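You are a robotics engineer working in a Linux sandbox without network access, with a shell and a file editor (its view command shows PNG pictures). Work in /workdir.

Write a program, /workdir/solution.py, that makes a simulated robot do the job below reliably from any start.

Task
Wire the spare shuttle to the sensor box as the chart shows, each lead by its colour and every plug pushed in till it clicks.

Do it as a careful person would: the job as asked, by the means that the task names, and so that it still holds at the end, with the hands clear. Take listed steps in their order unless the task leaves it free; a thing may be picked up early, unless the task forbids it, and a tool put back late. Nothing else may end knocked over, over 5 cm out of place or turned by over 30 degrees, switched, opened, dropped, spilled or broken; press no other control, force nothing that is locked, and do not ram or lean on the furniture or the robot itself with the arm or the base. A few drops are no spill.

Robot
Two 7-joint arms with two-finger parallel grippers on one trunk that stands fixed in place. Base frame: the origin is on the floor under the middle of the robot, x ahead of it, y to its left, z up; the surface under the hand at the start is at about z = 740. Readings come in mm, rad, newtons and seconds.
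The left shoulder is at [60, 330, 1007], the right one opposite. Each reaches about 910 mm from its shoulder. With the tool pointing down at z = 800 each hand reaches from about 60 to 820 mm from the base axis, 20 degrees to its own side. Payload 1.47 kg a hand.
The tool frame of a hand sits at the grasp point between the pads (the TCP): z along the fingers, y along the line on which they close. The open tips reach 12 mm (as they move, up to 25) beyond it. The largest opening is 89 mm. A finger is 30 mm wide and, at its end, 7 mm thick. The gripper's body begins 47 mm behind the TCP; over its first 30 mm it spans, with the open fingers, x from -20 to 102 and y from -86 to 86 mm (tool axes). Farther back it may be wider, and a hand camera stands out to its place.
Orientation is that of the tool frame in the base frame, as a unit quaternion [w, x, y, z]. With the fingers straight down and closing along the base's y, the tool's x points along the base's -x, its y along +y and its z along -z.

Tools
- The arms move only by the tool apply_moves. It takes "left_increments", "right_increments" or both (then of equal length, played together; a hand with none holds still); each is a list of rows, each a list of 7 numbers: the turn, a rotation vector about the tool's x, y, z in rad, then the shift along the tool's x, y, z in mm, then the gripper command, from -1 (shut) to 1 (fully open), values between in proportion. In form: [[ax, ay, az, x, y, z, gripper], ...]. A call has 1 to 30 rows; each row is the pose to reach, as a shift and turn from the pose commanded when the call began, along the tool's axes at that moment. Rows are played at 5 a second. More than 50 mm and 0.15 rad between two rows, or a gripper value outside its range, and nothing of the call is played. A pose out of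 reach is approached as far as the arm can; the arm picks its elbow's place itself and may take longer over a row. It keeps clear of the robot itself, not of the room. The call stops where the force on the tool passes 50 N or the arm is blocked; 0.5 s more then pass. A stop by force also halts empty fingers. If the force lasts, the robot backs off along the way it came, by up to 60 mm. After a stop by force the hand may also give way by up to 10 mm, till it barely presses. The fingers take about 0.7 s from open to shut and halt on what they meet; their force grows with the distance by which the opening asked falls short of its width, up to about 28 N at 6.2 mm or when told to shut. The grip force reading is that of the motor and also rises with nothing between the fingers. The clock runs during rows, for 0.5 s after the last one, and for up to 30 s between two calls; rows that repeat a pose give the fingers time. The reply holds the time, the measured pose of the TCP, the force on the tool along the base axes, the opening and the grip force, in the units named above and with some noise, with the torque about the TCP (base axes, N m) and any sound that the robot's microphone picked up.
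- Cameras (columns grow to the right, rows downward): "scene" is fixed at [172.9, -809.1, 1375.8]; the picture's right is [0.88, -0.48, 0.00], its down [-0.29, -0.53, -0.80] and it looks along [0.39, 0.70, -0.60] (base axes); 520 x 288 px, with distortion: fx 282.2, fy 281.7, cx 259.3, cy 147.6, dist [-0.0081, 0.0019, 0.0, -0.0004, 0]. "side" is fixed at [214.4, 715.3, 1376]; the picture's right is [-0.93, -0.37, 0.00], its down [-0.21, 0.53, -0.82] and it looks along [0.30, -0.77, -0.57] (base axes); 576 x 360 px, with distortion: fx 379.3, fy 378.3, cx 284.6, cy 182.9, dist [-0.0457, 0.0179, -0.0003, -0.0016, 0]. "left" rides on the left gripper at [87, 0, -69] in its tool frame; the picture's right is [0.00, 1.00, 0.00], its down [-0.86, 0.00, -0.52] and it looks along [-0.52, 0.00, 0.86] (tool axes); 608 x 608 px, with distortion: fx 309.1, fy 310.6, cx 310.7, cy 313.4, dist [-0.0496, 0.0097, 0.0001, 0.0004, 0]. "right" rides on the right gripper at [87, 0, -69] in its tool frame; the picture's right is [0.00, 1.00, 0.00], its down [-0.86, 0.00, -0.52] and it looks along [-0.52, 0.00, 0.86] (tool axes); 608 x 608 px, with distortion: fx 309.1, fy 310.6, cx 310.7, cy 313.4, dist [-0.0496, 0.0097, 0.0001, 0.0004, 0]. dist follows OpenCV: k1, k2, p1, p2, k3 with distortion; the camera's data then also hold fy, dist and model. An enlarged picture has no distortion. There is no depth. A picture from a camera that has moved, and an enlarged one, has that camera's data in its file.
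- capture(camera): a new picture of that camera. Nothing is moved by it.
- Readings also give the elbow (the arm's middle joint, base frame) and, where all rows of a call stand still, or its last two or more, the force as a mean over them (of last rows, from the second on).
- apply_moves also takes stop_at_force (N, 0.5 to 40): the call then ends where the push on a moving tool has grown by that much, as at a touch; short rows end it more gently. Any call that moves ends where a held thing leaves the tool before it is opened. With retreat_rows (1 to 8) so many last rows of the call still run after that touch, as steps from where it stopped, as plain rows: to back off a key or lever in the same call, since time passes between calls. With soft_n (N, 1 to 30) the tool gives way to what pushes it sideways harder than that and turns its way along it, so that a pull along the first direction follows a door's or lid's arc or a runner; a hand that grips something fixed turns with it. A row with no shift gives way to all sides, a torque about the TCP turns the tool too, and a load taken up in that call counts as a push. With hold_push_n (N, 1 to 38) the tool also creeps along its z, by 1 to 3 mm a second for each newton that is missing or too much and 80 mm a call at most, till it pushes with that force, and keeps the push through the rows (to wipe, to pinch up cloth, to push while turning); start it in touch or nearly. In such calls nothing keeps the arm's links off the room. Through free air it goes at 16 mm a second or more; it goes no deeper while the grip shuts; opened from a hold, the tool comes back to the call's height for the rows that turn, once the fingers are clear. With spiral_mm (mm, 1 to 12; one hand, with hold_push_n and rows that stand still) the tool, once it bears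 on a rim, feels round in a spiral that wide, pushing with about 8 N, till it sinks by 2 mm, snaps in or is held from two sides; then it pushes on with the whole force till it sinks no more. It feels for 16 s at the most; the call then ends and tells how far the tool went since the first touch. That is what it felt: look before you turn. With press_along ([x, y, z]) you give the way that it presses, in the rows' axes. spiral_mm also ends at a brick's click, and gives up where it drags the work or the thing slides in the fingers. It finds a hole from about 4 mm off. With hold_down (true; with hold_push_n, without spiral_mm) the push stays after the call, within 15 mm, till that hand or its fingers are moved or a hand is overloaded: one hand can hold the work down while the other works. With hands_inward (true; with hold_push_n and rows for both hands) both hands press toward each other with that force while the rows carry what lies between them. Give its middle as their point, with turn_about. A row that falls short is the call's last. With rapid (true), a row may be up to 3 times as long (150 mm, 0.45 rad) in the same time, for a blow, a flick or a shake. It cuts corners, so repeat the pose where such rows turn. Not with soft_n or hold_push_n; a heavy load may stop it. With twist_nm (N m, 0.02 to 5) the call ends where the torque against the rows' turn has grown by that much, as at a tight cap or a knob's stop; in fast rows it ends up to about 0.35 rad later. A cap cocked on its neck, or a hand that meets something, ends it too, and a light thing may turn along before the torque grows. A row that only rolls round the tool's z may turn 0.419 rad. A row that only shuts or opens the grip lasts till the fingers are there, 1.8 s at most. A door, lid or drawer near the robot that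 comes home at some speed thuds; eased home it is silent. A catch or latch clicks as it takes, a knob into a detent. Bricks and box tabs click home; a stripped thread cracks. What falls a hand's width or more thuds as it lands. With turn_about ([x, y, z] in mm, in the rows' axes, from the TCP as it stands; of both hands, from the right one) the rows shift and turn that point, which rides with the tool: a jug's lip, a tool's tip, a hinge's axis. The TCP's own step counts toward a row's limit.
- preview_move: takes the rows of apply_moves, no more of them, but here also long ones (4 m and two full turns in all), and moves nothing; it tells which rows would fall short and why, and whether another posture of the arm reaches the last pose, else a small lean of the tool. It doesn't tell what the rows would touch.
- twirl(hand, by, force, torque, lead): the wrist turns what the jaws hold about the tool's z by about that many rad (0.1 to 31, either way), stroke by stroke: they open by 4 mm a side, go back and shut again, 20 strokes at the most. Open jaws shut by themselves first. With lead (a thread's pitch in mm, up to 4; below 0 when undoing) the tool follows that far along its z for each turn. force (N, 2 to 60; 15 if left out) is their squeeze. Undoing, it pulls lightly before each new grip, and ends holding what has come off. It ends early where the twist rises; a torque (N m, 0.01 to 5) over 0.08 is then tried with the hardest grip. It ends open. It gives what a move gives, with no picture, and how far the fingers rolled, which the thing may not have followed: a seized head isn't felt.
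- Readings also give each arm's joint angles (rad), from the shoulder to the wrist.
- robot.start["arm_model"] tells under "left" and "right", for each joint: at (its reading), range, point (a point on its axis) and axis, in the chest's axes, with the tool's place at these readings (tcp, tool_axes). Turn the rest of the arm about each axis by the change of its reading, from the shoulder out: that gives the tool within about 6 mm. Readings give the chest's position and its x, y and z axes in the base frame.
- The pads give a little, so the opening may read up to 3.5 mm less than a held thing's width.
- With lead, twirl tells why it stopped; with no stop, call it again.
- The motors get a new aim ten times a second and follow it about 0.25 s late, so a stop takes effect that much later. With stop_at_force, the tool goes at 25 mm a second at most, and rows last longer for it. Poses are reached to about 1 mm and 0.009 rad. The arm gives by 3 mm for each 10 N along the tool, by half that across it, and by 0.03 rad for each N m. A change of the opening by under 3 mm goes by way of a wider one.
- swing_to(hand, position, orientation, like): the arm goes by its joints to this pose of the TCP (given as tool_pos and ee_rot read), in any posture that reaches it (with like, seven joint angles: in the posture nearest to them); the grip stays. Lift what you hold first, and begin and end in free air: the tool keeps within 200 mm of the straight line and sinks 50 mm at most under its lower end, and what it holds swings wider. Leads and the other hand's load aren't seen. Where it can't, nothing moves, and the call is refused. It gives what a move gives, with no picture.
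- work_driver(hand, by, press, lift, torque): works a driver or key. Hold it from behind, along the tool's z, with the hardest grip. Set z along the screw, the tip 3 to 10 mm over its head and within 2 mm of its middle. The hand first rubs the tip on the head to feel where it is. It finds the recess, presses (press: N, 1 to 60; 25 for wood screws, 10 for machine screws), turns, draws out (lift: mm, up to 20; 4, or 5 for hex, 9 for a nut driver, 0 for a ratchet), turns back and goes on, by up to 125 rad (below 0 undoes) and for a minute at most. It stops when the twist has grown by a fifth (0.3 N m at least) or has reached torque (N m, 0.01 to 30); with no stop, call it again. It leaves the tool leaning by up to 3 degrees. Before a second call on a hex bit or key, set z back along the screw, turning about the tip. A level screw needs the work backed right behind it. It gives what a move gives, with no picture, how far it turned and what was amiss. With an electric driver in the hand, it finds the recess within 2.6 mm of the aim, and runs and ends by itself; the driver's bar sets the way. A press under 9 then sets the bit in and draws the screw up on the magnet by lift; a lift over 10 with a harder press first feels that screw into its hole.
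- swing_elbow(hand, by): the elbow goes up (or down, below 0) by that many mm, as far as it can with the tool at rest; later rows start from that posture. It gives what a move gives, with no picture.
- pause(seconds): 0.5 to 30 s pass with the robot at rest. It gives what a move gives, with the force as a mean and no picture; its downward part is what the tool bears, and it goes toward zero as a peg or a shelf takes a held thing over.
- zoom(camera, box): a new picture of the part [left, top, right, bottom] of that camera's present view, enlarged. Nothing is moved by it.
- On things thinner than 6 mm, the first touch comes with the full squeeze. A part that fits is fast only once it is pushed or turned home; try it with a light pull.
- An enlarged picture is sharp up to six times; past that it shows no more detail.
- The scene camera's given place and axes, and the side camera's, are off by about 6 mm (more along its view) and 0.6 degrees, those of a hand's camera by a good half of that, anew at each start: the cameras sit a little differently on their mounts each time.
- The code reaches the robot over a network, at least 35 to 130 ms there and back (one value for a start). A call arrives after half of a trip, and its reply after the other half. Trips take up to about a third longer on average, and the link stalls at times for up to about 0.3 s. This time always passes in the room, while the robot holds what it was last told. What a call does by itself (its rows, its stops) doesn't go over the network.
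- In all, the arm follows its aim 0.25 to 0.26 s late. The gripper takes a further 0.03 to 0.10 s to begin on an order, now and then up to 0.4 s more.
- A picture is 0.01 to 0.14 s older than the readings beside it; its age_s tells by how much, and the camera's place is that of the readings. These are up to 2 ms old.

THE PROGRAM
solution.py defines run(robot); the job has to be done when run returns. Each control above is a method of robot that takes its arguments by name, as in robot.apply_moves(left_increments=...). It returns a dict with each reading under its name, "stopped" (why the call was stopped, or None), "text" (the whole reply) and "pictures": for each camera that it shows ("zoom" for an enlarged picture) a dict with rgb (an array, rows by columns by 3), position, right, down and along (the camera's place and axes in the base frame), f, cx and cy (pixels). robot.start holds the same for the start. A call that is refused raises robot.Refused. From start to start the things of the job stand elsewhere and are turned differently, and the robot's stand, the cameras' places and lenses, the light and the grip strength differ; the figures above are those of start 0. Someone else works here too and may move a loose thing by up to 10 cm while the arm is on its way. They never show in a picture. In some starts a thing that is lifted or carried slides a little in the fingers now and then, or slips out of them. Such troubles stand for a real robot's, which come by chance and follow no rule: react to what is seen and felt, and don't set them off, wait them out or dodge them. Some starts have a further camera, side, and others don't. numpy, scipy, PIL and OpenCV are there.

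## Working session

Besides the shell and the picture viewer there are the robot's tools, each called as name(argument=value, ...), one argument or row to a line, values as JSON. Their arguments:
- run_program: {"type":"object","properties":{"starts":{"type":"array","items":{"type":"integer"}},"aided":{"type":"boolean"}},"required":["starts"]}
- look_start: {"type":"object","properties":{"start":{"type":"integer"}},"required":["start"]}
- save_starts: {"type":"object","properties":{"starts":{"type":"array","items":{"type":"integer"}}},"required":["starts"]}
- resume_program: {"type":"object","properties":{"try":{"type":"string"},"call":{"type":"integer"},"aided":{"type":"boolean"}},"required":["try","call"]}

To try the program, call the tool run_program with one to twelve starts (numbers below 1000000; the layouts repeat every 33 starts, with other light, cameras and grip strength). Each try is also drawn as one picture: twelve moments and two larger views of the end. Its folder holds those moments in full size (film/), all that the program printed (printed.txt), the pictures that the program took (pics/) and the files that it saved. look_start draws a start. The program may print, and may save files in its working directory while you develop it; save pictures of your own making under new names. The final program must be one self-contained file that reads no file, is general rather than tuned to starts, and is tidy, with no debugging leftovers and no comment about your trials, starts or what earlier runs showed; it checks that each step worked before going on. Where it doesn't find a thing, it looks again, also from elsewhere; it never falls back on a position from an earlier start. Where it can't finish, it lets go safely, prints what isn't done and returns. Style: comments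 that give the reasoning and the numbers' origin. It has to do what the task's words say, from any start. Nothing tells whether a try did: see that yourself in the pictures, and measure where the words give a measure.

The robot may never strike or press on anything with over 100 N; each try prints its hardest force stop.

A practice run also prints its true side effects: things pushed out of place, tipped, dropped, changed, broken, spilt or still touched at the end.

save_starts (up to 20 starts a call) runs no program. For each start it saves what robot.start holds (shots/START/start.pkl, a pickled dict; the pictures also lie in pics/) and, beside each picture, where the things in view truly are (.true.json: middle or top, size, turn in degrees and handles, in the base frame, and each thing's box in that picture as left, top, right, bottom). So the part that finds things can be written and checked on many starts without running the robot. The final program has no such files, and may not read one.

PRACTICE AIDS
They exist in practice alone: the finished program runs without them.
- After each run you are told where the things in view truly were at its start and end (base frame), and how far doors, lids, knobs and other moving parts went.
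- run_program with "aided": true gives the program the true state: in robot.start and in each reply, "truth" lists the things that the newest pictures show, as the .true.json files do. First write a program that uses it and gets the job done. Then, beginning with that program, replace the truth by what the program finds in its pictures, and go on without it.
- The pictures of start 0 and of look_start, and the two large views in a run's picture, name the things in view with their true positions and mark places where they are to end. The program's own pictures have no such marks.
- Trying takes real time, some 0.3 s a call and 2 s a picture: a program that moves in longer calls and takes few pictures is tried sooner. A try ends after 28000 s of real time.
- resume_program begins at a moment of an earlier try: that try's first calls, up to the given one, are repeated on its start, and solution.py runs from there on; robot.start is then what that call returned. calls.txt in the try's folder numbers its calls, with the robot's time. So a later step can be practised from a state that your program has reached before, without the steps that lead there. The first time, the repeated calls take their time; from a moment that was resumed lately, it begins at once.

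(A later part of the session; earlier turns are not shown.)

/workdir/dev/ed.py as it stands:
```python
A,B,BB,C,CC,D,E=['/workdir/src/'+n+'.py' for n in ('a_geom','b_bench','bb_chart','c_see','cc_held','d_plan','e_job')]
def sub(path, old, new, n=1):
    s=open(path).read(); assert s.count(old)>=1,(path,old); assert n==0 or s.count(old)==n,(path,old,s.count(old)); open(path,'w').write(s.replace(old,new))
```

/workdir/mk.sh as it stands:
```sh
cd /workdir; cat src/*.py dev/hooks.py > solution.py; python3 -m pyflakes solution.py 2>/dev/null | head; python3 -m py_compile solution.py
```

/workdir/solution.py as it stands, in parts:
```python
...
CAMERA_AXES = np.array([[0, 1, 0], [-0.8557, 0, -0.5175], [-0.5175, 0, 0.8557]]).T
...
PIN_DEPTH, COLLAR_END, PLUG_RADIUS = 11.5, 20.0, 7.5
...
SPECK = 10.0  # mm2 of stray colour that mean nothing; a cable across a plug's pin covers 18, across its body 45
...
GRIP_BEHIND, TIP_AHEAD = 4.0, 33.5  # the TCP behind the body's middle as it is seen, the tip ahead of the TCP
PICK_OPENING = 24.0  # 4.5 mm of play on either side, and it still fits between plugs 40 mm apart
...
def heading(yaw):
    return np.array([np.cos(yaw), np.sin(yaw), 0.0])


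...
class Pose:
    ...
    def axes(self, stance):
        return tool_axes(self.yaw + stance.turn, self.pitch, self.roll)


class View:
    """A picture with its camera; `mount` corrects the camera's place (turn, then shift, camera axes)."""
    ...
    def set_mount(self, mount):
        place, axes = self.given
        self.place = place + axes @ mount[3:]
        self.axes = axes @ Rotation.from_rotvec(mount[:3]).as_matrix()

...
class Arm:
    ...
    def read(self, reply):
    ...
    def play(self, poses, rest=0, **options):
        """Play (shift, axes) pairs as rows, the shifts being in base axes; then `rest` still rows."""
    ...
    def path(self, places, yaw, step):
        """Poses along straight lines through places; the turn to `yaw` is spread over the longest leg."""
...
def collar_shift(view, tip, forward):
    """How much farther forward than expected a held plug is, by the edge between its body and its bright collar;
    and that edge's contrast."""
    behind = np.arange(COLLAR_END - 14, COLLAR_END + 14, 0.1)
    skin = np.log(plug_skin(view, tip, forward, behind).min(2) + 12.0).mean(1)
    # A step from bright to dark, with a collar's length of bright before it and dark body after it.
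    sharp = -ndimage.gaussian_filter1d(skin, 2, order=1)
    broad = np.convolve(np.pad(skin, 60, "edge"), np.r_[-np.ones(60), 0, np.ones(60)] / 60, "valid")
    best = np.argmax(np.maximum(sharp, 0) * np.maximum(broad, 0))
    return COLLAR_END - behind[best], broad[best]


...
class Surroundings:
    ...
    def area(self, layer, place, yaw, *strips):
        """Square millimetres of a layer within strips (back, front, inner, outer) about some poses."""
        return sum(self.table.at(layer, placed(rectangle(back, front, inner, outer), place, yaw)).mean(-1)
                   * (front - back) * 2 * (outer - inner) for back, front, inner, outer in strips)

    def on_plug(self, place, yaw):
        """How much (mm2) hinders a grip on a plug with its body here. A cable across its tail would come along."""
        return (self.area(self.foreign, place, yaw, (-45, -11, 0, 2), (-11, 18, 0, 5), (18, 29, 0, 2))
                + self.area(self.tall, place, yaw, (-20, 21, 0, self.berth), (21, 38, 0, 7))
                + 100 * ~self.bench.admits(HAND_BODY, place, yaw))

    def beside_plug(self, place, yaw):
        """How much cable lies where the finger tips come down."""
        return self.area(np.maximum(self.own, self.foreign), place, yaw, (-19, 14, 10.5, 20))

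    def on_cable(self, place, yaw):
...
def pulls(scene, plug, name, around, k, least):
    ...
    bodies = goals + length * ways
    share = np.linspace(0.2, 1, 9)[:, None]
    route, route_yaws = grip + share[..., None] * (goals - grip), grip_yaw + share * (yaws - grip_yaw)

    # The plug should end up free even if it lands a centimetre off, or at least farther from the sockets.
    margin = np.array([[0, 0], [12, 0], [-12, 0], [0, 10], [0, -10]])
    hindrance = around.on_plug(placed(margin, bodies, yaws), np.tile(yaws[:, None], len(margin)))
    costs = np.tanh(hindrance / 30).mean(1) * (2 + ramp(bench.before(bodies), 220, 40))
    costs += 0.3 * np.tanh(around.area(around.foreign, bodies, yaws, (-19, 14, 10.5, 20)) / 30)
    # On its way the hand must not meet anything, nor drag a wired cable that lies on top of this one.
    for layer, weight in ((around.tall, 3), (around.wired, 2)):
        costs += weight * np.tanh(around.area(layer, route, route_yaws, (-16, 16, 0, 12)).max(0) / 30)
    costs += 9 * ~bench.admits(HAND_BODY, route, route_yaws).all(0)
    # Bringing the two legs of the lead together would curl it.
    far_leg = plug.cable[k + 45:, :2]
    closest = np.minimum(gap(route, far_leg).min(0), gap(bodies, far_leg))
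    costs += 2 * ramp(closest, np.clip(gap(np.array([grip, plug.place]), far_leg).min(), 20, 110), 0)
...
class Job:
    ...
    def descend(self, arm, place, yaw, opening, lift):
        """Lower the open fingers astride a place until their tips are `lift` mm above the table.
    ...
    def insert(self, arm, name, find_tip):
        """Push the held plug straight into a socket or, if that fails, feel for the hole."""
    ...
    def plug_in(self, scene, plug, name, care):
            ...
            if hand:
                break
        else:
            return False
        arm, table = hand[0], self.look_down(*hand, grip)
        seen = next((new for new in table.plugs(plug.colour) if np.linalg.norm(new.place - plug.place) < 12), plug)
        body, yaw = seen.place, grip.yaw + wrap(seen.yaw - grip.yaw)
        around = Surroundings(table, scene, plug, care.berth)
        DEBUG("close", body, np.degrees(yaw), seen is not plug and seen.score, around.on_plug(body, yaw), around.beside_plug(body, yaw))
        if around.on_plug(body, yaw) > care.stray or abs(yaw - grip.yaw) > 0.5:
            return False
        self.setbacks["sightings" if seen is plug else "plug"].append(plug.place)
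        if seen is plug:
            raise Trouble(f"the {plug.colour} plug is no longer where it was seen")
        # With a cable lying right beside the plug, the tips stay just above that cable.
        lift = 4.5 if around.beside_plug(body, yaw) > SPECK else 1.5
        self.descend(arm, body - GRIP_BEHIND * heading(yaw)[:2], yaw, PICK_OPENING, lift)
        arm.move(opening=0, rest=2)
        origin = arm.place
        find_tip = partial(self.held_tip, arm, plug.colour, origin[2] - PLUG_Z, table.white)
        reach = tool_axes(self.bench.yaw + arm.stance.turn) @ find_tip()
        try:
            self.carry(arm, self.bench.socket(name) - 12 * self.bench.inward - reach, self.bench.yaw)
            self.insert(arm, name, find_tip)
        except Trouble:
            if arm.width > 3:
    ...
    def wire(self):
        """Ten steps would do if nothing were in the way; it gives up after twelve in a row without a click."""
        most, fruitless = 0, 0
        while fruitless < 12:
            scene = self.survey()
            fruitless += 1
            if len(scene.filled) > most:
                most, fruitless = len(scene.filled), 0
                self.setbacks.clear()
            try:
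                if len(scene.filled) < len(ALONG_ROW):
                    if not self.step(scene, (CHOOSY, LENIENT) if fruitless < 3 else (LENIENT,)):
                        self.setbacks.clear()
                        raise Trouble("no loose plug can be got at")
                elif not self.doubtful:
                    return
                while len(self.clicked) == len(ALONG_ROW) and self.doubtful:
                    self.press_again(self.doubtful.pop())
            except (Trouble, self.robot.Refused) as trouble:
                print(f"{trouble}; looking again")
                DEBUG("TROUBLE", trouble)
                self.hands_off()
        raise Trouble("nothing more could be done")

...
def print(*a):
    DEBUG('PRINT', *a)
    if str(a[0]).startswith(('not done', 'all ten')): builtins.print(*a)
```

View /workdir/dev/g.png

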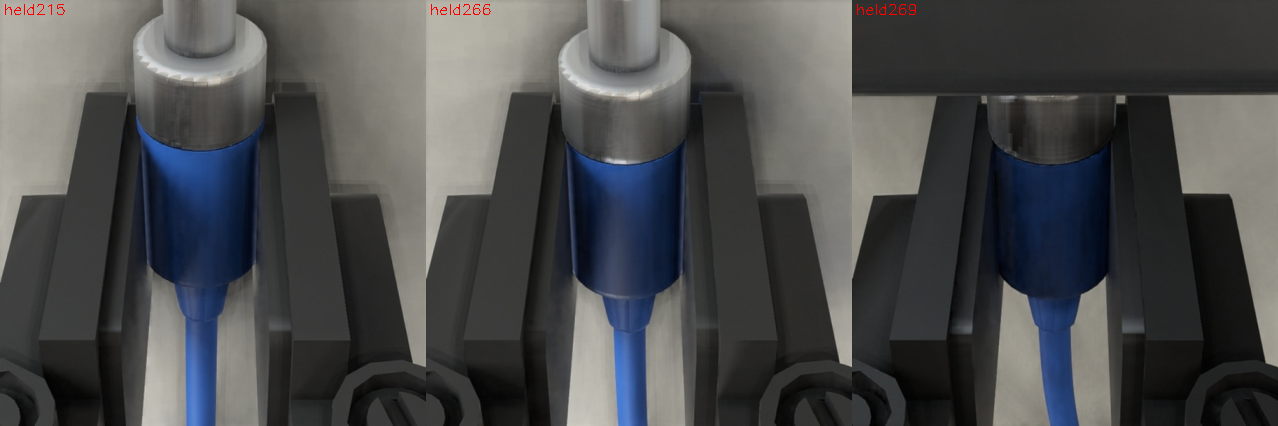

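```bash
cd /workdir && cp solution.py dev/old_mod.py && python3 - <<'EOF'
import sys; sys.path.insert(0,'dev')
from ed import *
sub(CC, '''    # A step from bright to dark, with a collar's length of bright before it and dark body after it.
    sharp = -ndimage.gaussian_filter1d(skin, 2, order=1)
    broad = np.convolve(np.pad(skin, 60, "edge"), np.r_[-np.ones(60), 0, np.ones(60)] / 60, "valid")
    best = np.argmax(np.maximum(sharp, 0) * np.maximum(broad, 0))
    return COLLAR_END - behind[best], broad[best]
''', '''    # A sharp step with 6 mm of bright before it and 6 mm of dark after it. The collar's front rim makes such a step
    # too, but what follows that one is less dark.
    sharp = -ndimage.gaussian_filter1d(skin, 2, order=1)
    means = np.convolve(np.pad(skin, 60, "edge"), np.ones(60) / 60, "valid")
    before, after = means[:len(skin)], means[61:]
    best = np.argmax(np.maximum(sharp, 0) * np.maximum(before - after, 0) * (skin.max() - after) ** 2)
    return COLLAR_END - behind[best], before[best] - after[best]
''')
sub(D, '''    def beside_plug(self, place, yaw):
        """How much cable lies where the finger tips come down."""
        return self.area(np.maximum(self.own, self.foreign), place, yaw, (-19, 14, 10.5, 20))
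''', '''    def beside_plug(self, layer, place, yaw):
        """How much (mm2) of a layer lies where the finger tips come down beside a plug."""
        return self.area(layer, place, yaw, (-19, 14, 10.5, 20))
''')
sub(D, "np.tanh(around.area(around.foreign, bodies, yaws, (-19, 14, 10.5, 20)) / 30)", "np.tanh(around.beside_plug(around.foreign, bodies, yaws) / 30)")
sub(E, "around.on_plug(body, yaw), around.beside_plug(body, yaw))", "around.on_plug(body, yaw), around.beside_plug(around.foreign, body, yaw), around.beside_plug(around.tall, body, yaw))")
sub(E, '''        # With a cable lying right beside the plug, the tips stay just above that cable.
        lift = 4.5 if around.beside_plug(body, yaw) > SPECK else 1.5
        self.descend(arm, body - GRIP_BEHIND * heading(yaw)[:2], yaw, PICK_OPENING, lift)
''', '''        # With a cable right beside the plug the tips stay just above it; with another plug they give up 2 mm of play.
        lift = 4.5 if around.beside_plug(np.maximum(around.own, around.foreign), body, yaw) > SPECK else 1.5
        opening = PICK_OPENING - 4 if around.beside_plug(around.tall, body, yaw) > 0 else PICK_OPENING
        self.descend(arm, body - GRIP_BEHIND * heading(yaw)[:2], yaw, opening, lift)
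''')
sub(E, '''it gives up after twelve in a row without a click."""
        most, fruitless = 0, 0
        while fruitless < 12:''', '''it gives up after twenty in a row without a click."""
        most, fruitless = 0, 0
        while fruitless < 20:''')
EOF
cat runs/029_start81/pics/215_zoom.json | head -c 600; echo
cat > dev/t_collar.py <<'EOF'
import sys,glob,json,pickle,os,numpy as np,cv2,importlib.util
def load(text):
    import types; m=types.ModuleType('m'); sys.modules['m']=m; exec(text,m.__dict__); return m
cat=lambda d:''.join(open(f).read() for f in sorted(glob.glob(d+'/*.py')))
old=load(cat('/workdir/dev/src_029')); new=load(cat('/workdir/src'))
n=0;diff=0
for j in sorted(glob.glob('/workdir/runs/02[349]_*/pics/*_zoom.json')):
    d=json.load(open(j)); rgb=cv2.imread(j[:-5]+'.png')[...,::-1].copy(); d['rgb']=rgb
    v=new.View(d); place,cam=v.given; axes=cam@new.CAMERA_AXES.T; tcp=place-axes@new.CAMERA_AT
    if tcp[2]>850: continue
    mounts,_=pickle.load(open(os.path.dirname(j)+'/../cal.pkl','rb'))
    best=None
    row=(d['cy']/d['f']*309.5); way=1 if 313.4-row<340 else -1
    for side in mounts:
        v.set_mount(mounts[side]); fw=way*axes[:,0]; tip=tcp+axes@[way*33.5,0,19]
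        a,b=old.collar_shift(v,tip,fw),new.collar_shift(v,tip,fw); n+=1
        if abs(a[0]-b[0])>0.35 or abs(b[0])>8: diff+=1; print(j[14:],way,side,np.round(a,2),np.round(b,2))
print(n,diff)
EOF
python3 dev/t_collar.py | tail -30
```

```text
029_start82/pics/542_zoom.json -1 left [0.6  0.77] [-3.5   0.81]
029_start82/pics/544_zoom.json -1 left [0.5  0.62] [-0.9  0.7]
029_start82/pics/579_zoom.json -1 right [-0.6   0.68] [-3.9   0.65]
029_start82/pics/618_zoom.json -1 right [-0.7   0.77] [-2.    0.85]
029_start82/pics/620_zoom.json -1 right [-2.2   0.71] [-5.2   0.67]
029_start82/pics/766_zoom.json -1 left [-2.1   0.89] [-5.6   0.85]
029_start82/pics/769_zoom.json -1 left [-1.4   0.89] [-4.8   0.95]
029_start83/pics/084_zoom.json -1 right [2.1  0.97] [0.3 1.1]
029_start83/pics/150_zoom.json -1 right [8.1  0.89] [-13.2    0.58]
029_start83/pics/153_zoom.json -1 right [7.8  0.95] [-12.9    0.48]
029_start83/pics/239_zoom.json -1 left [-10.     1.29] [-10.     1.29]
029_start83/pics/239_zoom.json -1 right [-2.2  1.2] [-3.7  1.2]
029_start83/pics/242_zoom.json -1 left [-10.3    1.42] [-10.3    1.42]
029_start83/pics/334_zoom.json -1 right [1.3  0.98] [-0.2   1.08]
029_start84/pics/082_zoom.json -1 left [2.5  0.57] [-0.7   0.47]
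029_start84/pics/086_zoom.json -1 right [-0.1   1.28] [-1.2   1.32]
029_start84/pics/117_zoom.json -1 right [-5.8  0.6] [-10.     0.48]
029_start84/pics/120_zoom.json -1 right [-7.6   0.55] [-9.8   0.46]
029_start84/pics/151_zoom.json -1 left [0.8  0.73] [-0.9   0.62]
029_start84/pics/154_zoom.json -1 left [1.1  0.75] [-1.    0.66]
029_start84/pics/154_zoom.json -1 right [-0.3   1.29] [-1.4   1.33]
029_start84/pics/185_zoom.json -1 right [-3.6   0.68] [-6.9   0.58]
029_start84/pics/187_zoom.json -1 right [-4.7   0.57] [-6.2   0.53]
029_start84/pics/282_zoom.json -1 left [0.8  0.59] [-1.3   0.47]
029_start84/pics/321_zoom.json -1 right [-11.1    0.49] [-11.1    0.49]
029_start84/pics/323_zoom.json -1 right [-10.1   0.5] [-10.1   0.5]
029_start84/pics/362_zoom.json -1 right [-4.1  0.7] [-7.6   0.56]
029_start84/pics/457_zoom.json -1 left [11.1   0.29] [-2.7   0.55]
029_start84/pics/460_zoom.json -1 left [0.1  0.46] [-0.7   0.48]
1438 350cat: runs/029_start81/pics/215_zoom.json: No such file or directory
```

```bash
cd /workdir && cat > dev/t_collar.py <<'EOF'
import sys,glob,json,pickle,os,re,numpy as np,cv2
def load(text):
    import types; m=types.ModuleType('m'); sys.modules['m']=m; exec(text,m.__dict__); return m
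cat=lambda d:''.join(open(f).read() for f in sorted(glob.glob(d+'/*.py')))
old=load(cat('/workdir/dev/src_029')); new=load(cat('/workdir/src'))
n=0;diff=0;errs=[]
for run in sorted(glob.glob('/workdir/runs/02[349]_*')):
    helds=[]
    for l in open(run+'/log.txt'):
        if m:=re.search(r"STEP (\w+) .*\('(left|right)'",l): col,side=m[1],m[2]
        if m:=re.search(r"descend (\S+)",l): lift=max(float(m[1]),1.5)
        if m:=re.search(r"\[(\d+) .* held \S+ (\S+) (\S+) .* (-?1)$",l): helds.append((col,side,lift,float(m[2]),int(m[4]),m[1]))
    js=sorted(glob.glob(run+'/pics/*_zoom.json'))[-len(helds):]
    mounts,_=pickle.load(open(run+'/cal.pkl','rb'))
    for j,(col,side,lift,logged,way,call) in zip(js,helds):
        d=json.load(open(j)); d['rgb']=cv2.imread(j[:-5]+'.png')[...,::-1].copy()
        v=new.View(d,mounts[side]); place,cam=v.given; axes=cam@new.CAMERA_AXES.T; tcp=place-axes@new.CAMERA_AT
        fw=way*axes[:,0]; tip=tcp+axes@[way*33.5,0,17.3+lift]
        a,b=old.collar_shift(v,tip,fw),new.collar_shift(v,tip,fw); n+=1; errs.append(a[0]-logged)
        if abs(a[0]-b[0])>0.35 or abs(b[0])>8: diff+=1; print(j[14:],col,way,logged,np.round(a,2),np.round(b,2))
print(n,diff,np.percentile(errs,[1,50,99]))
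EOF
python3 dev/t_collar.py | tail -30
```

```text
024_start41/pics/117_zoom.json orange -1 1.9 [1.4  1.06] [-1.3   1.08]
024_start41/pics/188_zoom.json yellow -1 1.6 [0.1  1.08] [-0.6   1.13]
024_start41/pics/247_zoom.json green -1 1.6 [0.3  0.98] [-1.3   1.05]
024_start41/pics/281_zoom.json green -1 0.0 [-1.2   1.08] [-2.9   1.04]
024_start52/pics/283_zoom.json blue -1 1.1 [0.5 0.9] [0.1  0.92]
024_start59/pics/181_zoom.json orange -1 0.9 [-1.   1.4] [-1.4   1.44]
024_start60/pics/220_zoom.json green -1 0.9 [0.3  0.98] [-0.7   1.03]
024_start60/pics/334_zoom.json blue -1 -0.4 [-1.2   1.01] [-1.6   1.02]
024_start60/pics/425_zoom.json black -1 0.8 [0.3  1.07] [-0.8   1.16]
024_start61/pics/315_zoom.json black -1 1.4 [-0.9   1.22] [-1.3   1.26]
024_start63/pics/151_zoom.json orange -1 0.2 [-0.1   1.16] [-0.6   1.18]
024_start63/pics/354_zoom.json green -1 0.5 [-0.7   1.19] [-1.3   1.23]
024_start63/pics/468_zoom.json green -1 0.4 [0.2  1.09] [-0.5   1.12]
029_start66/pics/402_zoom.json blue -1 0.2 [-0.2   0.79] [-3.1   0.88]
029_start67/pics/120_zoom.json orange -1 0.8 [-1.    1.12] [-2.1  1.2]
029_start67/pics/153_zoom.json yellow -1 -0.8 [-1.2   1.13] [-2.3   1.22]
029_start75/pics/152_zoom.json yellow -1 2.4 [1.7  0.99] [0.7  1.07]
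029_start77/pics/279_zoom.json green -1 -1.6 [-1.9   1.21] [-2.6   1.24]
029_start78/pics/341_zoom.json black -1 0.5 [-1.2   1.09] [-2.2   1.09]
029_start79/pics/085_zoom.json orange -1 2.2 [1.5  1.09] [0.3 1.2]
029_start79/pics/432_zoom.json yellow -1 -1.1 [-2.    1.03] [-2.9   1.06]
029_start81/pics/249_zoom.json blue 1 11.8 [12.8  0.7] [3.9  0.62]
029_start82/pics/155_zoom.json yellow -1 -0.1 [-1.    1.26] [-1.7   1.33]
029_start82/pics/186_zoom.json black -1 -1.0 [-1.6   1.29] [-2.3   1.31]
029_start83/pics/084_zoom.json orange -1 1.8 [1.8  0.98] [0.1  1.11]
029_start83/pics/334_zoom.json green -1 1.5 [1.1  0.97] [-0.4   1.08]
029_start84/pics/086_zoom.json orange -1 0.4 [-0.3   1.27] [-1.5   1.32]
029_start84/pics/120_zoom.json orange -1 2.7 [1.4  1.02] [0.5 1.1]
029_start84/pics/154_zoom.json yellow -1 -0.8 [-0.5   1.28] [-1.7   1.33]
719 43 [-3.4   -0.9    0.864]
```

```bash
cd /workdir && python3 - <<'EOF'
import sys; sys.path.insert(0,'dev')
from ed import *
sub(CC, '''    # A sharp step with 6 mm of bright before it and 6 mm of dark after it. The collar's front rim makes such a step
    # too, but what follows that one is less dark.
''', '''    # A sharp step with 6 mm of bright before it and 6 mm of dark after it.
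''')
sub(CC, '''    best = np.argmax(np.maximum(sharp, 0) * np.maximum(before - after, 0) * (skin.max() - after) ** 2)
''', '''    step = np.maximum(sharp, 0) * np.maximum(before - after, 0)
    # The collar's front rim, 9 mm on, makes such a step too, but what follows that one is less dark.
    best = np.argmax(step * (step == ndimage.maximum_filter1d(step, 121)) * (skin.max() - after) ** 2)
''')
EOF
python3 dev/t_collar.py | tail -30; sh mk.sh && python3 dev/res.py 029_start82 334
```

```text
029_start81/pics/249_zoom.json blue 1 11.8 [12.8  0.7] [3.9  0.62]
719 1 [-3.4   -0.9    0.864]
```

resume_program(
  try="029_start82",
  call=334,
)

```text
start 82: the program ran to its end; ended at 1023 s after 257 calls; force stops 0; side effects: none; picture: runs/030_start82/film.png
truly, at the start (base frame, mm): yellow lead middle [495.0, -9.0, 743.0]; yellow plug middle [641.0, 45.0, 747.0], turned -98.0 degrees; yellow plug middle [623.0, -82.0, 747.0], turned -98.0 degrees; blue lead middle [499.0, 390.0, 743.0]; blue plug middle [646.0, 431.0, 747.0], turned -99.0 degrees; blue plug middle [625.0, 305.0, 747.0], turned -99.0 degrees; orange lead middle [439.0, -293.0, 744.0]; orange plug middle [521.0, -165.0, 747.0], turned -56.0 degrees; orange plug middle [591.0, -273.0, 747.0], turned -59.0 degrees; black lead middle [387.0, 166.0, 742.0]; black plug middle [538.0, 186.0, 747.0], turned -107.0 degrees; black plug middle [501.0, 64.0, 747.0], turned -107.0 degrees; green lead middle [489.0, -389.0, 744.0]; green plug middle [632.0, -341.0, 747.0], turned -92.0 degrees; green plug middle [621.0, -468.0, 747.0], turned -96.0 degrees
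truly, at the end (base frame, mm): yellow lead middle [547.0, -92.0, 755.0]; yellow plug middle [669.0, 50.0, 779.0], turned -90.0 degrees; yellow plug middle [669.0, -225.0, 780.0], turned -90.0 degrees; blue lead middle [544.0, 141.0, 759.0]; blue plug middle [669.0, 270.0, 780.0], turned -90.0 degrees; blue plug middle [669.0, 10.0, 780.0], turned -90.0 degrees; orange lead middle [548.0, -162.0, 758.0]; orange plug middle [669.0, -28.0, 779.0], turned -93.0 degrees; orange plug middle [670.0, -305.0, 780.0], turned -90.0 degrees; black lead middle [632.0, 34.0, 773.0]; black plug middle [669.0, 169.0, 780.0], turned -87.0 degrees; black plug middle [669.0, -69.0, 781.0], turned -91.0 degrees; green lead middle [547.0, -246.0, 758.0]; green plug middle [669.0, -110.0, 780.0], turned -90.0 degrees; green plug middle [670.0, -385.0, 780.0], turned -90.0 degrees; wiring chart middle [905.0, -120.0, 899.0], turned -89.0 degrees
10 in
```

```bash
cd /workdir && grep -E "close|descend|pull |TROUBLE|NOTE|HEARD|push|held" runs/030_start82/log.txt | cut -c1-130
```

```text
[347 t564] close [ 601.8 -281.7] -35.95 1.0 59.68 0.0 13.13
[350 t568] close [ 601.8 -281.7] -36.11 1.0 8.65 0.0 13.41
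[354 t575] descend 0.3 [ 1.3 -0.3] True
[357 t577] held 14.9 -1.6 1.27 [] -1
[359 t589] held 14.9 -1.7 1.01 [] -1
[364 t597] push False [11.8 -0.6 -1.3] snap
[379 t625] close [629.6 -93.2] 32.29 1.0 965.97 105.35 330.14
[382 t628] close [629.6 -93.2] 32.6 1.0 576.45 104.11 329.87
[388 t642] close [619.7 306.5] -9.28 1.0 0.0 0.0 0.0
[392 t649] descend 0.2 [ 0.6 -0.8] True
[395 t652] held 14.9 0.8 1.07 [] -1
[398 t669] held 14.9 -0.4 0.91 [] -1
[403 t678] push False [11.8 -0.8 -1.1] snap
[418 t707] close [629.6 -92.9] 32.13 1.0 969.5 105.92 335.33
[421 t710] close [629.5 -93. ] 32.23 1.0 573.59 105.25 332.58
[427 t724] close [673.1 401.2] 60.57 1.0 0.0 0.0 0.0
[431 t731] descend 0.2 [0.2 0.1] True
[434 t733] held 15.0 2.0 1.06 [] -1
[436 t743] held 15.0 1.5 0.9 [] -1
[441 t751] push False [11.1 -0.6 -0.3] snap
[456 t779] close [629.7 -92.8] 31.92 1.0 973.18 104.19 337.87
[459 t781] close [629.6 -92.8] 32.09 1.0 577.11 103.35 337.53
[462 t785] close [629.7 -92.8] 31.92 1.0 576.1 104.46 337.88
[462 t785] pull orange 4 [ 611.  -119.6] 32.7 [ 599.2 -195.7] 67.67 right -2
[465 t790] TROUBLE the orange cable is no longer where it was seen
[480 t817] close [629.6 -93.1] 32.0 1.0 963.37 105.95 332.66
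[483 t820] close [629.6 -93. ] 32.07 1.0 572.95 105.14 333.29
[486 t823] close [629.5 -93.1] 32.07 1.0 571.91 106.08 332.29
[486 t823] pull orange 8 [ 597.3 -127.5] 26.7 [ 612.5 -201. ] 75.31 right -2
[489 t828] TROUBLE the orange cable is no longer where it was seen
[504 t855] close [629.7 -92.9] 32.11 1.0 957.35 103.76 326.72
[507 t858] close [629.7 -92.9] 32.11 1.0 569.7 103.66 326.72
[510 t862] close [629.7 -92.9] 32.11 1.0 569.71 103.8 326.72
[510 t862] pull orange 18 [ 560.  -142.2] 14.86 [ 373.3 -190.5] 19.21 right 0
[515 t875] pull orange 12 [ 582.5 -133.9] 21.16 [ 589.4 -193.4] 62.34 right -2
[520 t888] TROUBLE the orange cable is no longer where it was seen
[535 t916] close [629.7 -93.1] 31.83 1.0 567.14 106.85 336.21
[538 t919] close [629.7 -93.1] 31.83 1.0 567.15 106.93 336.2
[538 t919] pull orange 44 [ 459.9 -130.9] -41.6 [445.8  62. ] -39.52 right 0
[547 t937] descend 0.3 [-0.6  0. ] True
[566 t974] close [562.  -84.3] -48.72 1.0 0.0 0.0 0.0
[570 t982] descend 0.2 [0.4 0. ] True
[573 t984] held 14.6 -0.4 1.3 [] -1
[575 t998] held 14.6 -0.2 1.34 [] -1
[580 t1006] push False [11.1 -0.7 -0.9] snap
```

```bash
cd /workdir && sh mk.sh && cp solution.py dev/sol_031.py && rm -rf dev/src_031 && cp -r src dev/src_031
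```

```text
(no output)
```

run_program(
  starts=[86,87,88,89,90,91,95,97,98,115,72,96],
)

```text
start 86: the program ran to its end; ended at 653 s after 381 calls; force stops 0; side effects: none; picture: runs/031_start86/film.png
truly, at the start (base frame, mm): yellow lead middle [381.0, 105.0, 744.0]; yellow plug middle [520.0, 188.0, 747.0], turned -78.0 degrees; yellow plug middle [516.0, 56.0, 747.0], turned -83.0 degrees; blue lead middle [281.0, 333.0, 742.0]; blue plug middle [431.0, 358.0, 747.0], turned -105.0 degrees; blue plug middle [395.0, 229.0, 748.0], turned -107.0 degrees; orange lead middle [336.0, -171.0, 743.0]; orange plug middle [451.0, -74.0, 747.0], turned -74.0 degrees; orange plug middle [487.0, -197.0, 747.0], turned -74.0 degrees; black lead middle [387.0, 245.0, 743.0]; black plug middle [542.0, 253.0, 747.0], turned -110.0 degrees; black plug middle [486.0, 129.0, 747.0], turned -111.0 degrees; green lead middle [331.0, -313.0, 743.0]; green plug middle [475.0, -257.0, 747.0], turned -94.0 degrees; green plug middle [464.0, -384.0, 747.0], turned -95.0 degrees
truly, at the end (base frame, mm): yellow lead middle [446.0, -39.0, 759.0]; yellow plug middle [569.0, 100.0, 781.0], turned -89.0 degrees; yellow plug middle [570.0, -175.0, 780.0], turned -90.0 degrees; blue lead middle [445.0, 177.0, 760.0]; blue plug middle [569.0, 320.0, 780.0], turned -90.0 degrees; blue plug middle [569.0, 60.0, 780.0], turned -90.0 degrees; orange lead middle [447.0, -116.0, 757.0]; orange plug middle [569.0, 20.0, 780.0], turned -90.0 degrees; orange plug middle [570.0, -255.0, 780.0], turned -90.0 degrees; black lead middle [445.0, 122.0, 760.0]; black plug middle [569.0, 220.0, 780.0], turned -90.0 degrees; black plug middle [569.0, -20.0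, 780.0], turned -90.0 degrees; green lead middle [446.0, -198.0, 758.0]; green plug middle [569.0, -60.0, 780.0], turned -90.0 degrees; green plug middle [570.0, -335.0, 780.0], turned -90.0 degrees
all ten plugs are in

start 87: the program ran to its end; ended at 811 s after 474 calls; force stops 0; side effects: none; picture: runs/031_start87/film.png
truly, at the start (base frame, mm): yellow lead middle [362.0, 9.0, 743.0]; yellow plug middle [510.0, 46.0, 747.0], turned -101.0 degrees; yellow plug middle [485.0, -80.0, 747.0], turned -101.0 degrees; blue lead middle [278.0, 374.0, 742.0]; blue plug middle [430.0, 379.0, 747.0], turned -113.0 degrees; blue plug middle [380.0, 262.0, 747.0], turned -113.0 degrees; orange lead middle [287.0, -30.0, 744.0]; orange plug middle [387.0, 88.0, 747.0], turned -63.0 degrees; orange plug middle [436.0, -30.0, 748.0], turned -63.0 degrees; black lead middle [400.0, 209.0, 745.0]; black plug middle [510.0, 308.0, 747.0], turned -72.0 degrees; black plug middle [549.0, 186.0, 747.0], turned -72.0 degrees; green lead middle [396.0, -321.0, 743.0]; green plug middle [535.0, -260.0, 747.0], turned -91.0 degrees; green plug middle [532.0, -388.0, 747.0], turned -91.0 degrees; wiring chart middle [783.0, 191.0, 899.0], turned -83.0 degrees
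truly, at the end (base frame, mm): yellow lead middle [447.0, 12.0, 757.0]; yellow plug middle [569.0, 150.0, 780.0], turned -90.0 degrees; yellow plug middle [569.0, -125.0, 780.0], turned -90.0 degrees; blue lead middle [444.0, 236.0, 759.0]; blue plug middle [569.0, 370.0, 780.0], turned -90.0 degrees; blue plug middle [569.0, 110.0, 780.0], turned -90.0 degrees; orange lead middle [446.0, -67.0, 758.0]; orange plug middle [569.0, 70.0, 780.0], turned -90.0 degrees; orange plug middle [569.0, -205.0, 780.0], turned -91.0 degrees; black lead middle [443.0, 151.0, 760.0]; black plug middle [569.0, 270.0, 780.0], turned -90.0 degrees; black plug middle [569.0, 30.0, 780.0], turned -90.0 degrees; green lead middle [446.0, -146.0, 759.0]; green plug middle [569.0, -10.0, 780.0], turned -90.0 degrees; green plug middle [569.0, -285.0, 780.0], turned -90.0 degrees
all ten plugs are in

start 88: the program ran to its end; ended at 663 s after 386 calls; force stops 0; side effects: none; picture: runs/031_start88/film.png
truly, at the start (base frame, mm): yellow lead middle [460.0, 114.0, 744.0]; yellow plug middle [597.0, 170.0, 747.0], turned -95.0 degrees; yellow plug middle [598.0, 42.0, 748.0], turned -90.0 degrees; blue lead middle [423.0, 434.0, 743.0]; blue plug middle [575.0, 448.0, 747.0], turned -109.0 degrees; blue plug middle [532.0, 327.0, 747.0], turned -109.0 degrees; orange lead middle [478.0, -9.0, 744.0]; orange plug middle [629.0, -7.0, 747.0], turned -115.0 degrees; orange plug middle [577.0, -125.0, 747.0], turned -114.0 degrees; black lead middle [405.0, 213.0, 744.0]; black plug middle [556.0, 260.0, 747.0], turned -96.0 degrees; black plug middle [527.0, 130.0, 747.0], turned -96.0 degrees; green lead middle [469.0, -243.0, 743.0]; green plug middle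 [620.0, -261.0, 747.0], turned -122.0 degrees; green plug middle [553.0, -370.0, 747.0], turned -122.0 degrees
truly, at the end (base frame, mm): yellow lead middle [547.0, -34.0, 757.0]; yellow plug middle [669.0, 100.0, 780.0], turned -90.0 degrees; yellow plug middle [669.0, -175.0, 780.0], turned -90.0 degrees; blue lead middle [544.0, 188.0, 759.0]; blue plug middle [669.0, 320.0, 780.0], turned -90.0 degrees; blue plug middle [669.0, 60.0, 780.0], turned -90.0 degrees; orange lead middle [547.0, -121.0, 759.0]; orange plug middle [669.0, 20.0, 780.0], turned -90.0 degrees; orange plug middle [669.0, -255.0, 780.0], turned -90.0 degrees; black lead middle [541.0, 100.0, 758.0]; black plug middle [669.0, 220.0, 780.0], turned -90.0 degrees; black plug middle [669.0, -20.0, 780.0], turned -90.0 degrees; green lead middle [546.0, -197.0, 758.0]; green plug middle [669.0, -60.0, 780.0], turned -90.0 degrees; green plug middle [669.0, -335.0, 780.0], turned -90.0 degrees
all ten plugs are in

start 89: the program ran to its end; ended at 679 s after 383 calls; force stops 0; side effects: none; picture: runs/031_start89/film.png
truly, at the start (base frame, mm): yellow lead middle [455.0, -65.0, 743.0]; yellow plug middle [592.0, 1.0, 747.0], turned -89.0 degrees; yellow plug middle [594.0, -127.0, 747.0], turned -89.0 degrees; blue lead middle [318.0, 378.0, 741.0]; blue plug middle [461.0, 428.0, 747.0], turned -95.0 degrees; blue plug middle [450.0, 303.0, 747.0], turned -95.0 degrees; orange lead middle [445.0, -134.0, 745.0]; orange plug middle [570.0, -52.0, 747.0], turned -83.0 degrees; orange plug middle [586.0, -179.0, 747.0], turned -83.0 degrees; black lead middle [362.0, 178.0, 743.0]; black plug middle [510.0, 147.0, 747.0], turned -127.0 degrees; black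 plug middle [434.0, 44.0, 747.0], turned -127.0 degrees; green lead middle [397.0, -286.0, 743.0]; green plug middle [513.0, -187.0, 747.0], turned -74.0 degrees; green plug middle [547.0, -310.0, 747.0], turned -74.0 degrees
truly, at the end (base frame, mm): yellow lead middle [500.0, -56.0, 759.0]; yellow plug middle [619.0, 100.0, 780.0], turned -90.0 degrees; yellow plug middle [620.0, -175.0, 780.0], turned -90.0 degrees; blue lead middle [494.0, 188.0, 758.0]; blue plug middle [619.0, 320.0, 780.0], turned -90.0 degrees; blue plug middle [619.0, 60.0, 780.0], turned -90.0 degrees; orange lead middle [500.0, -105.0, 761.0]; orange plug middle [619.0, 20.0, 780.0], turned -90.0 degrees; orange plug middle [620.0, -255.0, 780.0], turned -90.0 degrees; black lead middle [491.0, 107.0, 759.0]; black plug middle [619.0, 220.0, 780.0], turned -90.0 degrees; black plug middle [619.0, -20.0, 780.0], turned -90.0 degrees; green lead middle [496.0, -195.0, 758.0]; green plug middle [619.0, -60.0, 780.0], turned -90.0 degrees; green plug middle [620.0, -335.0, 780.0], turned -90.0 degrees
all ten plugs are in

start 90: the program ran to its end; ended at 729 s after 435 calls; force stops 0; side effects: none; picture: runs/031_start90/film.png
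truly, at the start (base frame, mm): yellow lead middle [407.0, 39.0, 743.0]; yellow plug middle [522.0, 135.0, 747.0], turned -76.0 degrees; yellow plug middle [559.0, 10.0, 747.0], turned -76.0 degrees; blue lead middle [379.0, 273.0, 743.0]; blue plug middle [531.0, 266.0, 747.0], turned -118.0 degrees; blue plug middle [472.0, 154.0, 747.0], turned -116.0 degrees; orange lead middle [386.0, -141.0, 743.0]; orange plug middle [538.0, -149.0, 747.0], turned -118.0 degrees; orange plug middle [477.0, -262.0, 747.0], turned -118.0 degrees; black lead middle [360.0, 193.0, 744.0]; black plug middle [513.0, 205.0, 747.0], turned -110.0 degrees; black plug middle [464.0, 82.0, 748.0], turned -111.0 degrees; green lead middle [392.0, -462.0, 743.0]; green plug middle [483.0, -340.0, 747.0], turned -62.0 degrees; green plug middle [544.0, -452.0, 747.0], turned -62.0 degrees
truly, at the end (base frame, mm): yellow lead middle [497.0, -89.0, 758.0]; yellow plug middle [619.0, 50.0, 780.0], turned -90.0 degrees; yellow plug middle [619.0, -225.0, 780.0], turned -90.0 degrees; blue lead middle [494.0, 138.0, 759.0]; blue plug middle [619.0, 270.0, 780.0], turned -90.0 degrees; blue plug middle [619.0, 10.0, 780.0], turned -90.0 degrees; orange lead middle [497.0, -159.0, 758.0]; orange plug middle [619.0, -30.0, 780.0], turned -90.0 degrees; orange plug middle [619.0, -305.0, 780.0], turned -90.0 degrees; black lead middle [491.0, 52.0, 757.0]; black plug middle [619.0, 170.0, 780.0], turned -90.0 degrees; black plug middle [619.0, -70.0, 780.0], turned -90.0 degrees; green lead middle [496.0, -248.0, 759.0]; green plug middle [619.0, -110.0, 780.0], turned -90.0 degrees; green plug middle [619.0, -385.0, 780.0], turned -90.0 degrees
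all ten plugs are in

start 91: the program ran to its end; ended at 713 s after 405 calls; force stops 0; side effects: none; picture: runs/031_start91/film.png
truly, at the start (base frame, mm): yellow lead middle [439.0, 41.0, 743.0]; yellow plug middle [579.0, 97.0, 747.0], turned -93.0 degrees; yellow plug middle [573.0, -33.0, 747.0], turned -89.0 degrees; blue lead middle [352.0, 303.0, 739.0]; blue plug middle [501.0, 331.0, 747.0], turned -104.0 degrees; blue plug middle [470.0, 208.0, 747.0], turned -104.0 degrees; orange lead middle [445.0, -104.0, 744.0]; orange plug middle [529.0, 21.0, 748.0], turned -63.0 degrees; orange plug middle [610.0, -118.0, 747.0], turned -74.0 degrees; black lead middle [375.0, 38.0, 742.0]; black plug middle [464.0, 143.0, 747.0], turned -69.0 degrees; black plug middle [533.0, 55.0, 747.0], turned -65.0 degrees; green lead middle [394.0, -263.0, 743.0]; green plug middle [546.0, -261.0, 747.0], turned -114.0 degrees; green plug middle [493.0, -378.0, 747.0], turned -114.0 degrees
truly, at the end (base frame, mm): yellow lead middle [547.0, -39.0, 759.0]; yellow plug middle [669.0, 100.0, 780.0], turned -90.0 degrees; yellow plug middle [669.0, -175.0, 780.0], turned -90.0 degrees; blue lead middle [544.0, 189.0, 759.0]; blue plug middle [669.0, 320.0, 780.0], turned -90.0 degrees; blue plug middle [669.0, 60.0, 780.0], turned -90.0 degrees; orange lead middle [547.0, -117.0, 756.0]; orange plug middle [669.0, 20.0, 780.0], turned -90.0 degrees; orange plug middle [670.0, -255.0, 780.0], turned -90.0 degrees; black lead middle [541.0, 97.0, 758.0]; black plug middle [669.0, 220.0, 780.0], turned -90.0 degrees; black plug middle [669.0, -20.0, 779.0], turned -91.0 degrees; green lead middle [546.0, -196.0, 758.0]; green plug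 middle [669.0, -60.0, 780.0], turned -90.0 degrees; green plug middle [670.0, -335.0, 780.0], turned -90.0 degrees
all ten plugs are in

start 95: the program ran to its end; ended at 842 s after 484 calls; force stops 0; side effects: none; picture: runs/031_start95/film.png
truly, at the start (base frame, mm): yellow lead middle [301.0, -37.0, 744.0]; yellow plug middle [394.0, 85.0, 748.0], turned -60.0 degrees; yellow plug middle [453.0, -29.0, 747.0], turned -63.0 degrees; blue lead middle [287.0, 432.0, 743.0]; blue plug middle [438.0, 426.0, 747.0], turned -117.0 degrees; blue plug middle [381.0, 312.0, 747.0], turned -117.0 degrees; orange lead middle [279.0, -132.0, 743.0]; orange plug middle [418.0, -73.0, 748.0], turned -93.0 degrees; orange plug middle [414.0, -202.0, 747.0], turned -92.0 degrees; black lead middle [343.0, 119.0, 743.0]; black plug middle [480.0, 185.0, 747.0], turned -89.0 degrees; black plug middle [483.0, 57.0, 747.0], turned -89.0 degrees; green lead middle [273.0, -363.0, 743.0]; green plug middle [409.0, -294.0, 747.0], turned -88.0 degrees; green plug middle [414.0, -422.0, 747.0], turned -88.0 degrees; wiring chart middle [729.0, 106.0, 899.0], turned -87.0 degrees
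truly, at the end (base frame, mm): yellow lead middle [396.0, -38.0, 757.0]; yellow plug middle [519.0, 100.0, 780.0], turned -90.0 degrees; yellow plug middle [520.0, -175.0, 780.0], turned -90.0 degrees; blue lead middle [394.0, 189.0, 759.0]; blue plug middle [519.0, 320.0, 780.0], turned -90.0 degrees; blue plug middle [519.0, 60.0, 780.0], turned -90.0 degrees; orange lead middle [399.0, -110.0, 760.0]; orange plug middle [519.0, 20.0, 780.0], turned -90.0 degrees; orange plug middle [519.0, -255.0, 780.0], turned -91.0 degrees; black lead middle [391.0, 98.0, 757.0]; black plug middle [519.0, 220.0, 780.0], turned -90.0 degrees; black plug middle [519.0, -20.0, 780.0], turned -90.0 degrees; green lead middle [396.0, -197.0, 758.0]; green plug middle [519.0, -60.0, 780.0], turned -90.0 degrees; green plug middle [520.0, -335.0, 780.0], turned -90.0 degrees
all ten plugs are in

start 97: the program ran to its end; ended at 710 s after 427 calls; force stops 0; side effects: none; picture: runs/031_start97/film.png
truly, at the start (base frame, mm): yellow lead middle [439.0, 24.0, 745.0]; yellow plug middle [595.0, 80.0, 747.0], turned -112.0 degrees; yellow plug middle [547.0, -38.0, 747.0], turned -112.0 degrees; blue lead middle [412.0, 237.0, 745.0]; blue plug middle [530.0, 330.0, 747.0], turned -74.0 degrees; blue plug middle [564.0, 206.0, 747.0], turned -84.0 degrees; orange lead middle [328.0, -108.0, 742.0]; orange plug middle [415.0, 19.0, 748.0], turned -59.0 degrees; orange plug middle [478.0, -93.0, 747.0], turned -60.0 degrees; black lead middle [428.0, 134.0, 743.0]; black plug middle [578.0, 149.0, 747.0], turned -110.0 degrees; black plug middle [539.0, 29.0, 747.0], turned -108.0 degrees; green lead middle [338.0, -291.0, 743.0]; green plug middle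 [413.0, -158.0, 747.0], turned -55.0 degrees; green plug middle [487.0, -263.0, 747.0], turned -55.0 degrees
truly, at the end (base frame, mm): yellow lead middle [501.0, -58.0, 759.0]; yellow plug middle [619.0, 100.0, 780.0], turned -90.0 degrees; yellow plug middle [619.0, -175.0, 780.0], turned -90.0 degrees; blue lead middle [494.0, 188.0, 759.0]; blue plug middle [619.0, 320.0, 780.0], turned -90.0 degrees; blue plug middle [619.0, 60.0, 780.0], turned -90.0 degrees; orange lead middle [496.0, -121.0, 759.0]; orange plug middle [619.0, 20.0, 780.0], turned -90.0 degrees; orange plug middle [619.0, -255.0, 780.0], turned -90.0 degrees; black lead middle [491.0, 105.0, 758.0]; black plug middle [619.0, 220.0, 780.0], turned -90.0 degrees; black plug middle [619.0, -20.0, 780.0], turned -90.0 degrees; green lead middle [496.0, -198.0, 760.0]; green plug middle [619.0, -60.0, 780.0], turned -90.0 degrees; green plug middle [619.0, -335.0, 780.0], turned -90.0 degrees
all ten plugs are in

start 98: the program ran to its end; ended at 667 s after 385 calls; force stops 0; side effects: none; picture: runs/031_start98/film.png
truly, at the start (base frame, mm): yellow lead middle [390.0, -46.0, 743.0]; yellow plug middle [538.0, -11.0, 747.0], turned -103.0 degrees; yellow plug middle [511.0, -136.0, 747.0], turned -103.0 degrees; blue lead middle [343.0, 429.0, 743.0]; blue plug middle [495.0, 423.0, 747.0], turned -117.0 degrees; blue plug middle [438.0, 309.0, 747.0], turned -117.0 degrees; orange lead middle [313.0, -132.0, 744.0]; orange plug middle [460.0, -85.0, 747.0], turned -96.0 degrees; orange plug middle [440.0, -210.0, 747.0], turned -99.0 degrees; black lead middle [299.0, 66.0, 744.0]; black plug middle [420.0, 152.0, 747.0], turned -81.0 degrees; black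 plug middle [451.0, 22.0, 748.0], turned -84.0 degrees; green lead middle [390.0, -283.0, 743.0]; green plug middle [541.0, -275.0, 747.0], turned -112.0 degrees; green plug middle [494.0, -394.0, 747.0], turned -112.0 degrees; wiring chart middle [780.0, 107.0, 899.0], turned -91.0 degrees
truly, at the end (base frame, mm): yellow lead middle [447.0, -37.0, 756.0]; yellow plug middle [569.0, 100.0, 780.0], turned -90.0 degrees; yellow plug middle [569.0, -175.0, 780.0], turned -90.0 degrees; blue lead middle [444.0, 188.0, 758.0]; blue plug middle [569.0, 320.0, 780.0], turned -90.0 degrees; blue plug middle [569.0, 60.0, 780.0], turned -90.0 degrees; orange lead middle [446.0, -120.0, 760.0]; orange plug middle [569.0, 20.0, 780.0], turned -90.0 degrees; orange plug middle [569.0, -255.0, 780.0], turned -90.0 degrees; black lead middle [441.0, 101.0, 757.0]; black plug middle [569.0, 220.0, 780.0], turned -90.0 degrees; black plug middle [569.0, -20.0, 780.0], turned -90.0 degrees; green lead middle [446.0, -192.0, 758.0]; green plug middle [569.0, -60.0, 780.0], turned -90.0 degrees; green plug middle [569.0, -335.0, 780.0], turned -90.0 degrees
all ten plugs are in

start 115: the program ran to its end; ended at 756 s after 462 calls; force stops 0; side effects: none; picture: runs/031_start115/film.png
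truly, at the start (base frame, mm): yellow lead middle [495.0, -9.0, 743.0]; yellow plug middle [641.0, 45.0, 747.0], turned -98.0 degrees; yellow plug middle [623.0, -82.0, 747.0], turned -98.0 degrees; blue lead middle [499.0, 390.0, 743.0]; blue plug middle [646.0, 431.0, 747.0], turned -99.0 degrees; blue plug middle [625.0, 305.0, 747.0], turned -99.0 degrees; orange lead middle [439.0, -293.0, 744.0]; orange plug middle [521.0, -165.0, 747.0], turned -56.0 degrees; orange plug middle [591.0, -273.0, 747.0], turned -59.0 degrees; black lead middle [387.0, 166.0, 742.0]; black plug middle [538.0, 186.0, 747.0], turned -107.0 degrees; black plug middle [501.0, 64.0, 747.0], turned -107.0 degrees; green lead middle [489.0, -389.0, 744.0]; green plug middle [632.0, -341.0, 747.0], turned -92.0 degrees; green plug middle [621.0, -468.0, 747.0], turned -96.0 degrees
truly, at the end (base frame, mm): yellow lead middle [547.0, -91.0, 757.0]; yellow plug middle [669.0, 50.0, 780.0], turned -90.0 degrees; yellow plug middle [670.0, -225.0, 780.0], turned -90.0 degrees; blue lead middle [544.0, 139.0, 759.0]; blue plug middle [669.0, 270.0, 780.0], turned -90.0 degrees; blue plug middle [669.0, 10.0, 780.0], turned -90.0 degrees; orange lead middle [546.0, -171.0, 757.0]; orange plug middle [669.0, -30.0, 780.0], turned -90.0 degrees; orange plug middle [670.0, -305.0, 780.0], turned -90.0 degrees; black lead middle [541.0, 47.0, 758.0]; black plug middle [669.0, 170.0, 780.0], turned -90.0 degrees; black plug middle [669.0, -70.0, 780.0], turned -90.0 degrees; green lead middle [547.0, -238.0, 759.0]; green plug middle [669.0, -110.0, 780.0], turned -90.0 degrees; green plug middle [669.0, -384.0, 780.0], turned -93.0 degrees
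all ten plugs are in

start 72: the program ran to its end; ended at 702 s after 412 calls; force stops 0; side effects: none; picture: runs/031_start72/film.png
truly, at the start (base frame, mm): yellow lead middle [431.0, 32.0, 743.0]; yellow plug middle [554.0, 121.0, 747.0], turned -79.0 degrees; yellow plug middle [579.0, -4.0, 747.0], turned -79.0 degrees; blue lead middle [405.0, 402.0, 743.0]; blue plug middle [556.0, 383.0, 747.0], turned -122.0 degrees; blue plug middle [488.0, 275.0, 747.0], turned -122.0 degrees; orange lead middle [356.0, -61.0, 744.0]; orange plug middle [475.0, 34.0, 747.0], turned -74.0 degrees; orange plug middle [504.0, -90.0, 747.0], turned -76.0 degrees; black lead middle [350.0, 195.0, 743.0]; black plug middle [501.0, 210.0, 747.0], turned -109.0 degrees; black plug middle [459.0, 89.0, 747.0], turned -109.0 degrees; green lead middle [314.0, -223.0, 741.0]; green plug middle [464.0, -205.0, 747.0], turned -107.0 degrees; green plug middle [427.0, -325.0, 747.0], turned -107.0 degrees
truly, at the end (base frame, mm): yellow lead middle [496.0, 14.0, 759.0]; yellow plug middle [619.0, 150.0, 780.0], turned -90.0 degrees; yellow plug middle [619.0, -125.0, 780.0], turned -90.0 degrees; blue lead middle [494.0, 238.0, 759.0]; blue plug middle [619.0, 370.0, 780.0], turned -90.0 degrees; blue plug middle [619.0, 110.0, 780.0], turned -90.0 degrees; orange lead middle [496.0, -68.0, 757.0]; orange plug middle [619.0, 70.0, 780.0], turned -90.0 degrees; orange plug middle [619.0, -205.0, 780.0], turned -90.0 degrees; black lead middle [491.0, 156.0, 758.0]; black plug middle [619.0, 270.0, 780.0], turned -90.0 degrees; black plug middle [619.0, 30.0, 780.0], turned -90.0 degrees; green lead middle [496.0, -147.0, 758.0]; green plug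 middle [619.0, -10.0, 780.0], turned -89.0 degrees; green plug middle [619.0, -285.0, 780.0], turned -90.0 degrees
all ten plugs are in

start 96: the program ran to its end; ended at 883 s after 510 calls; force stops 0; side effects: none; picture: runs/031_start96/film.png
truly, at the start (base frame, mm): yellow lead middle [381.0, -78.0, 744.0]; yellow plug middle [519.0, -26.0, 747.0], turned -100.0 degrees; yellow plug middle [516.0, -156.0, 747.0], turned -94.0 degrees; blue lead middle [299.0, 341.0, 743.0]; blue plug middle [448.0, 313.0, 747.0], turned -126.0 degrees; blue plug middle [374.0, 209.0, 747.0], turned -126.0 degrees; orange lead middle [303.0, -75.0, 745.0]; orange plug middle [452.0, -109.0, 748.0], turned -123.0 degrees; orange plug middle [373.0, -207.0, 747.0], turned -129.0 degrees; black lead middle [395.0, -21.0, 743.0]; black plug middle [526.0, 56.0, 747.0], turned -85.0 degrees; black plug middle [539.0, -71.0, 747.0], turned -84.0 degrees; green lead middle [340.0, -325.0, 743.0]; green plug middle [480.0, -267.0, 747.0], turned -92.0 degrees; green plug middle [475.0, -395.0, 747.0], turned -92.0 degrees
truly, at the end (base frame, mm): yellow lead middle [447.0, -134.0, 757.0]; yellow plug middle [569.0, 0.0, 780.0], turned -90.0 degrees; yellow plug middle [570.0, -275.0, 780.0], turned -90.0 degrees; blue lead middle [444.0, 88.0, 758.0]; blue plug middle [569.0, 220.0, 780.0], turned -90.0 degrees; blue plug middle [569.0, -40.0, 780.0], turned -90.0 degrees; orange lead middle [446.0, -216.0, 757.0]; orange plug middle [569.0, -80.0, 780.0], turned -90.0 degrees; orange plug middle [569.0, -354.0, 780.0], turned -92.0 degrees; black lead middle [441.0, -1.0, 758.0]; black plug middle [569.0, 120.0, 780.0], turned -90.0 degrees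; black plug middle [569.0, -120.0, 780.0], turned -90.0 degrees; green lead middle [451.0, -300.0, 759.0]; green plug middle [570.0, -160.0, 780.0], turned -90.0 degrees; green plug middle [570.0, -435.0, 780.0], turned -90.0 degrees
all ten plugs are in
```

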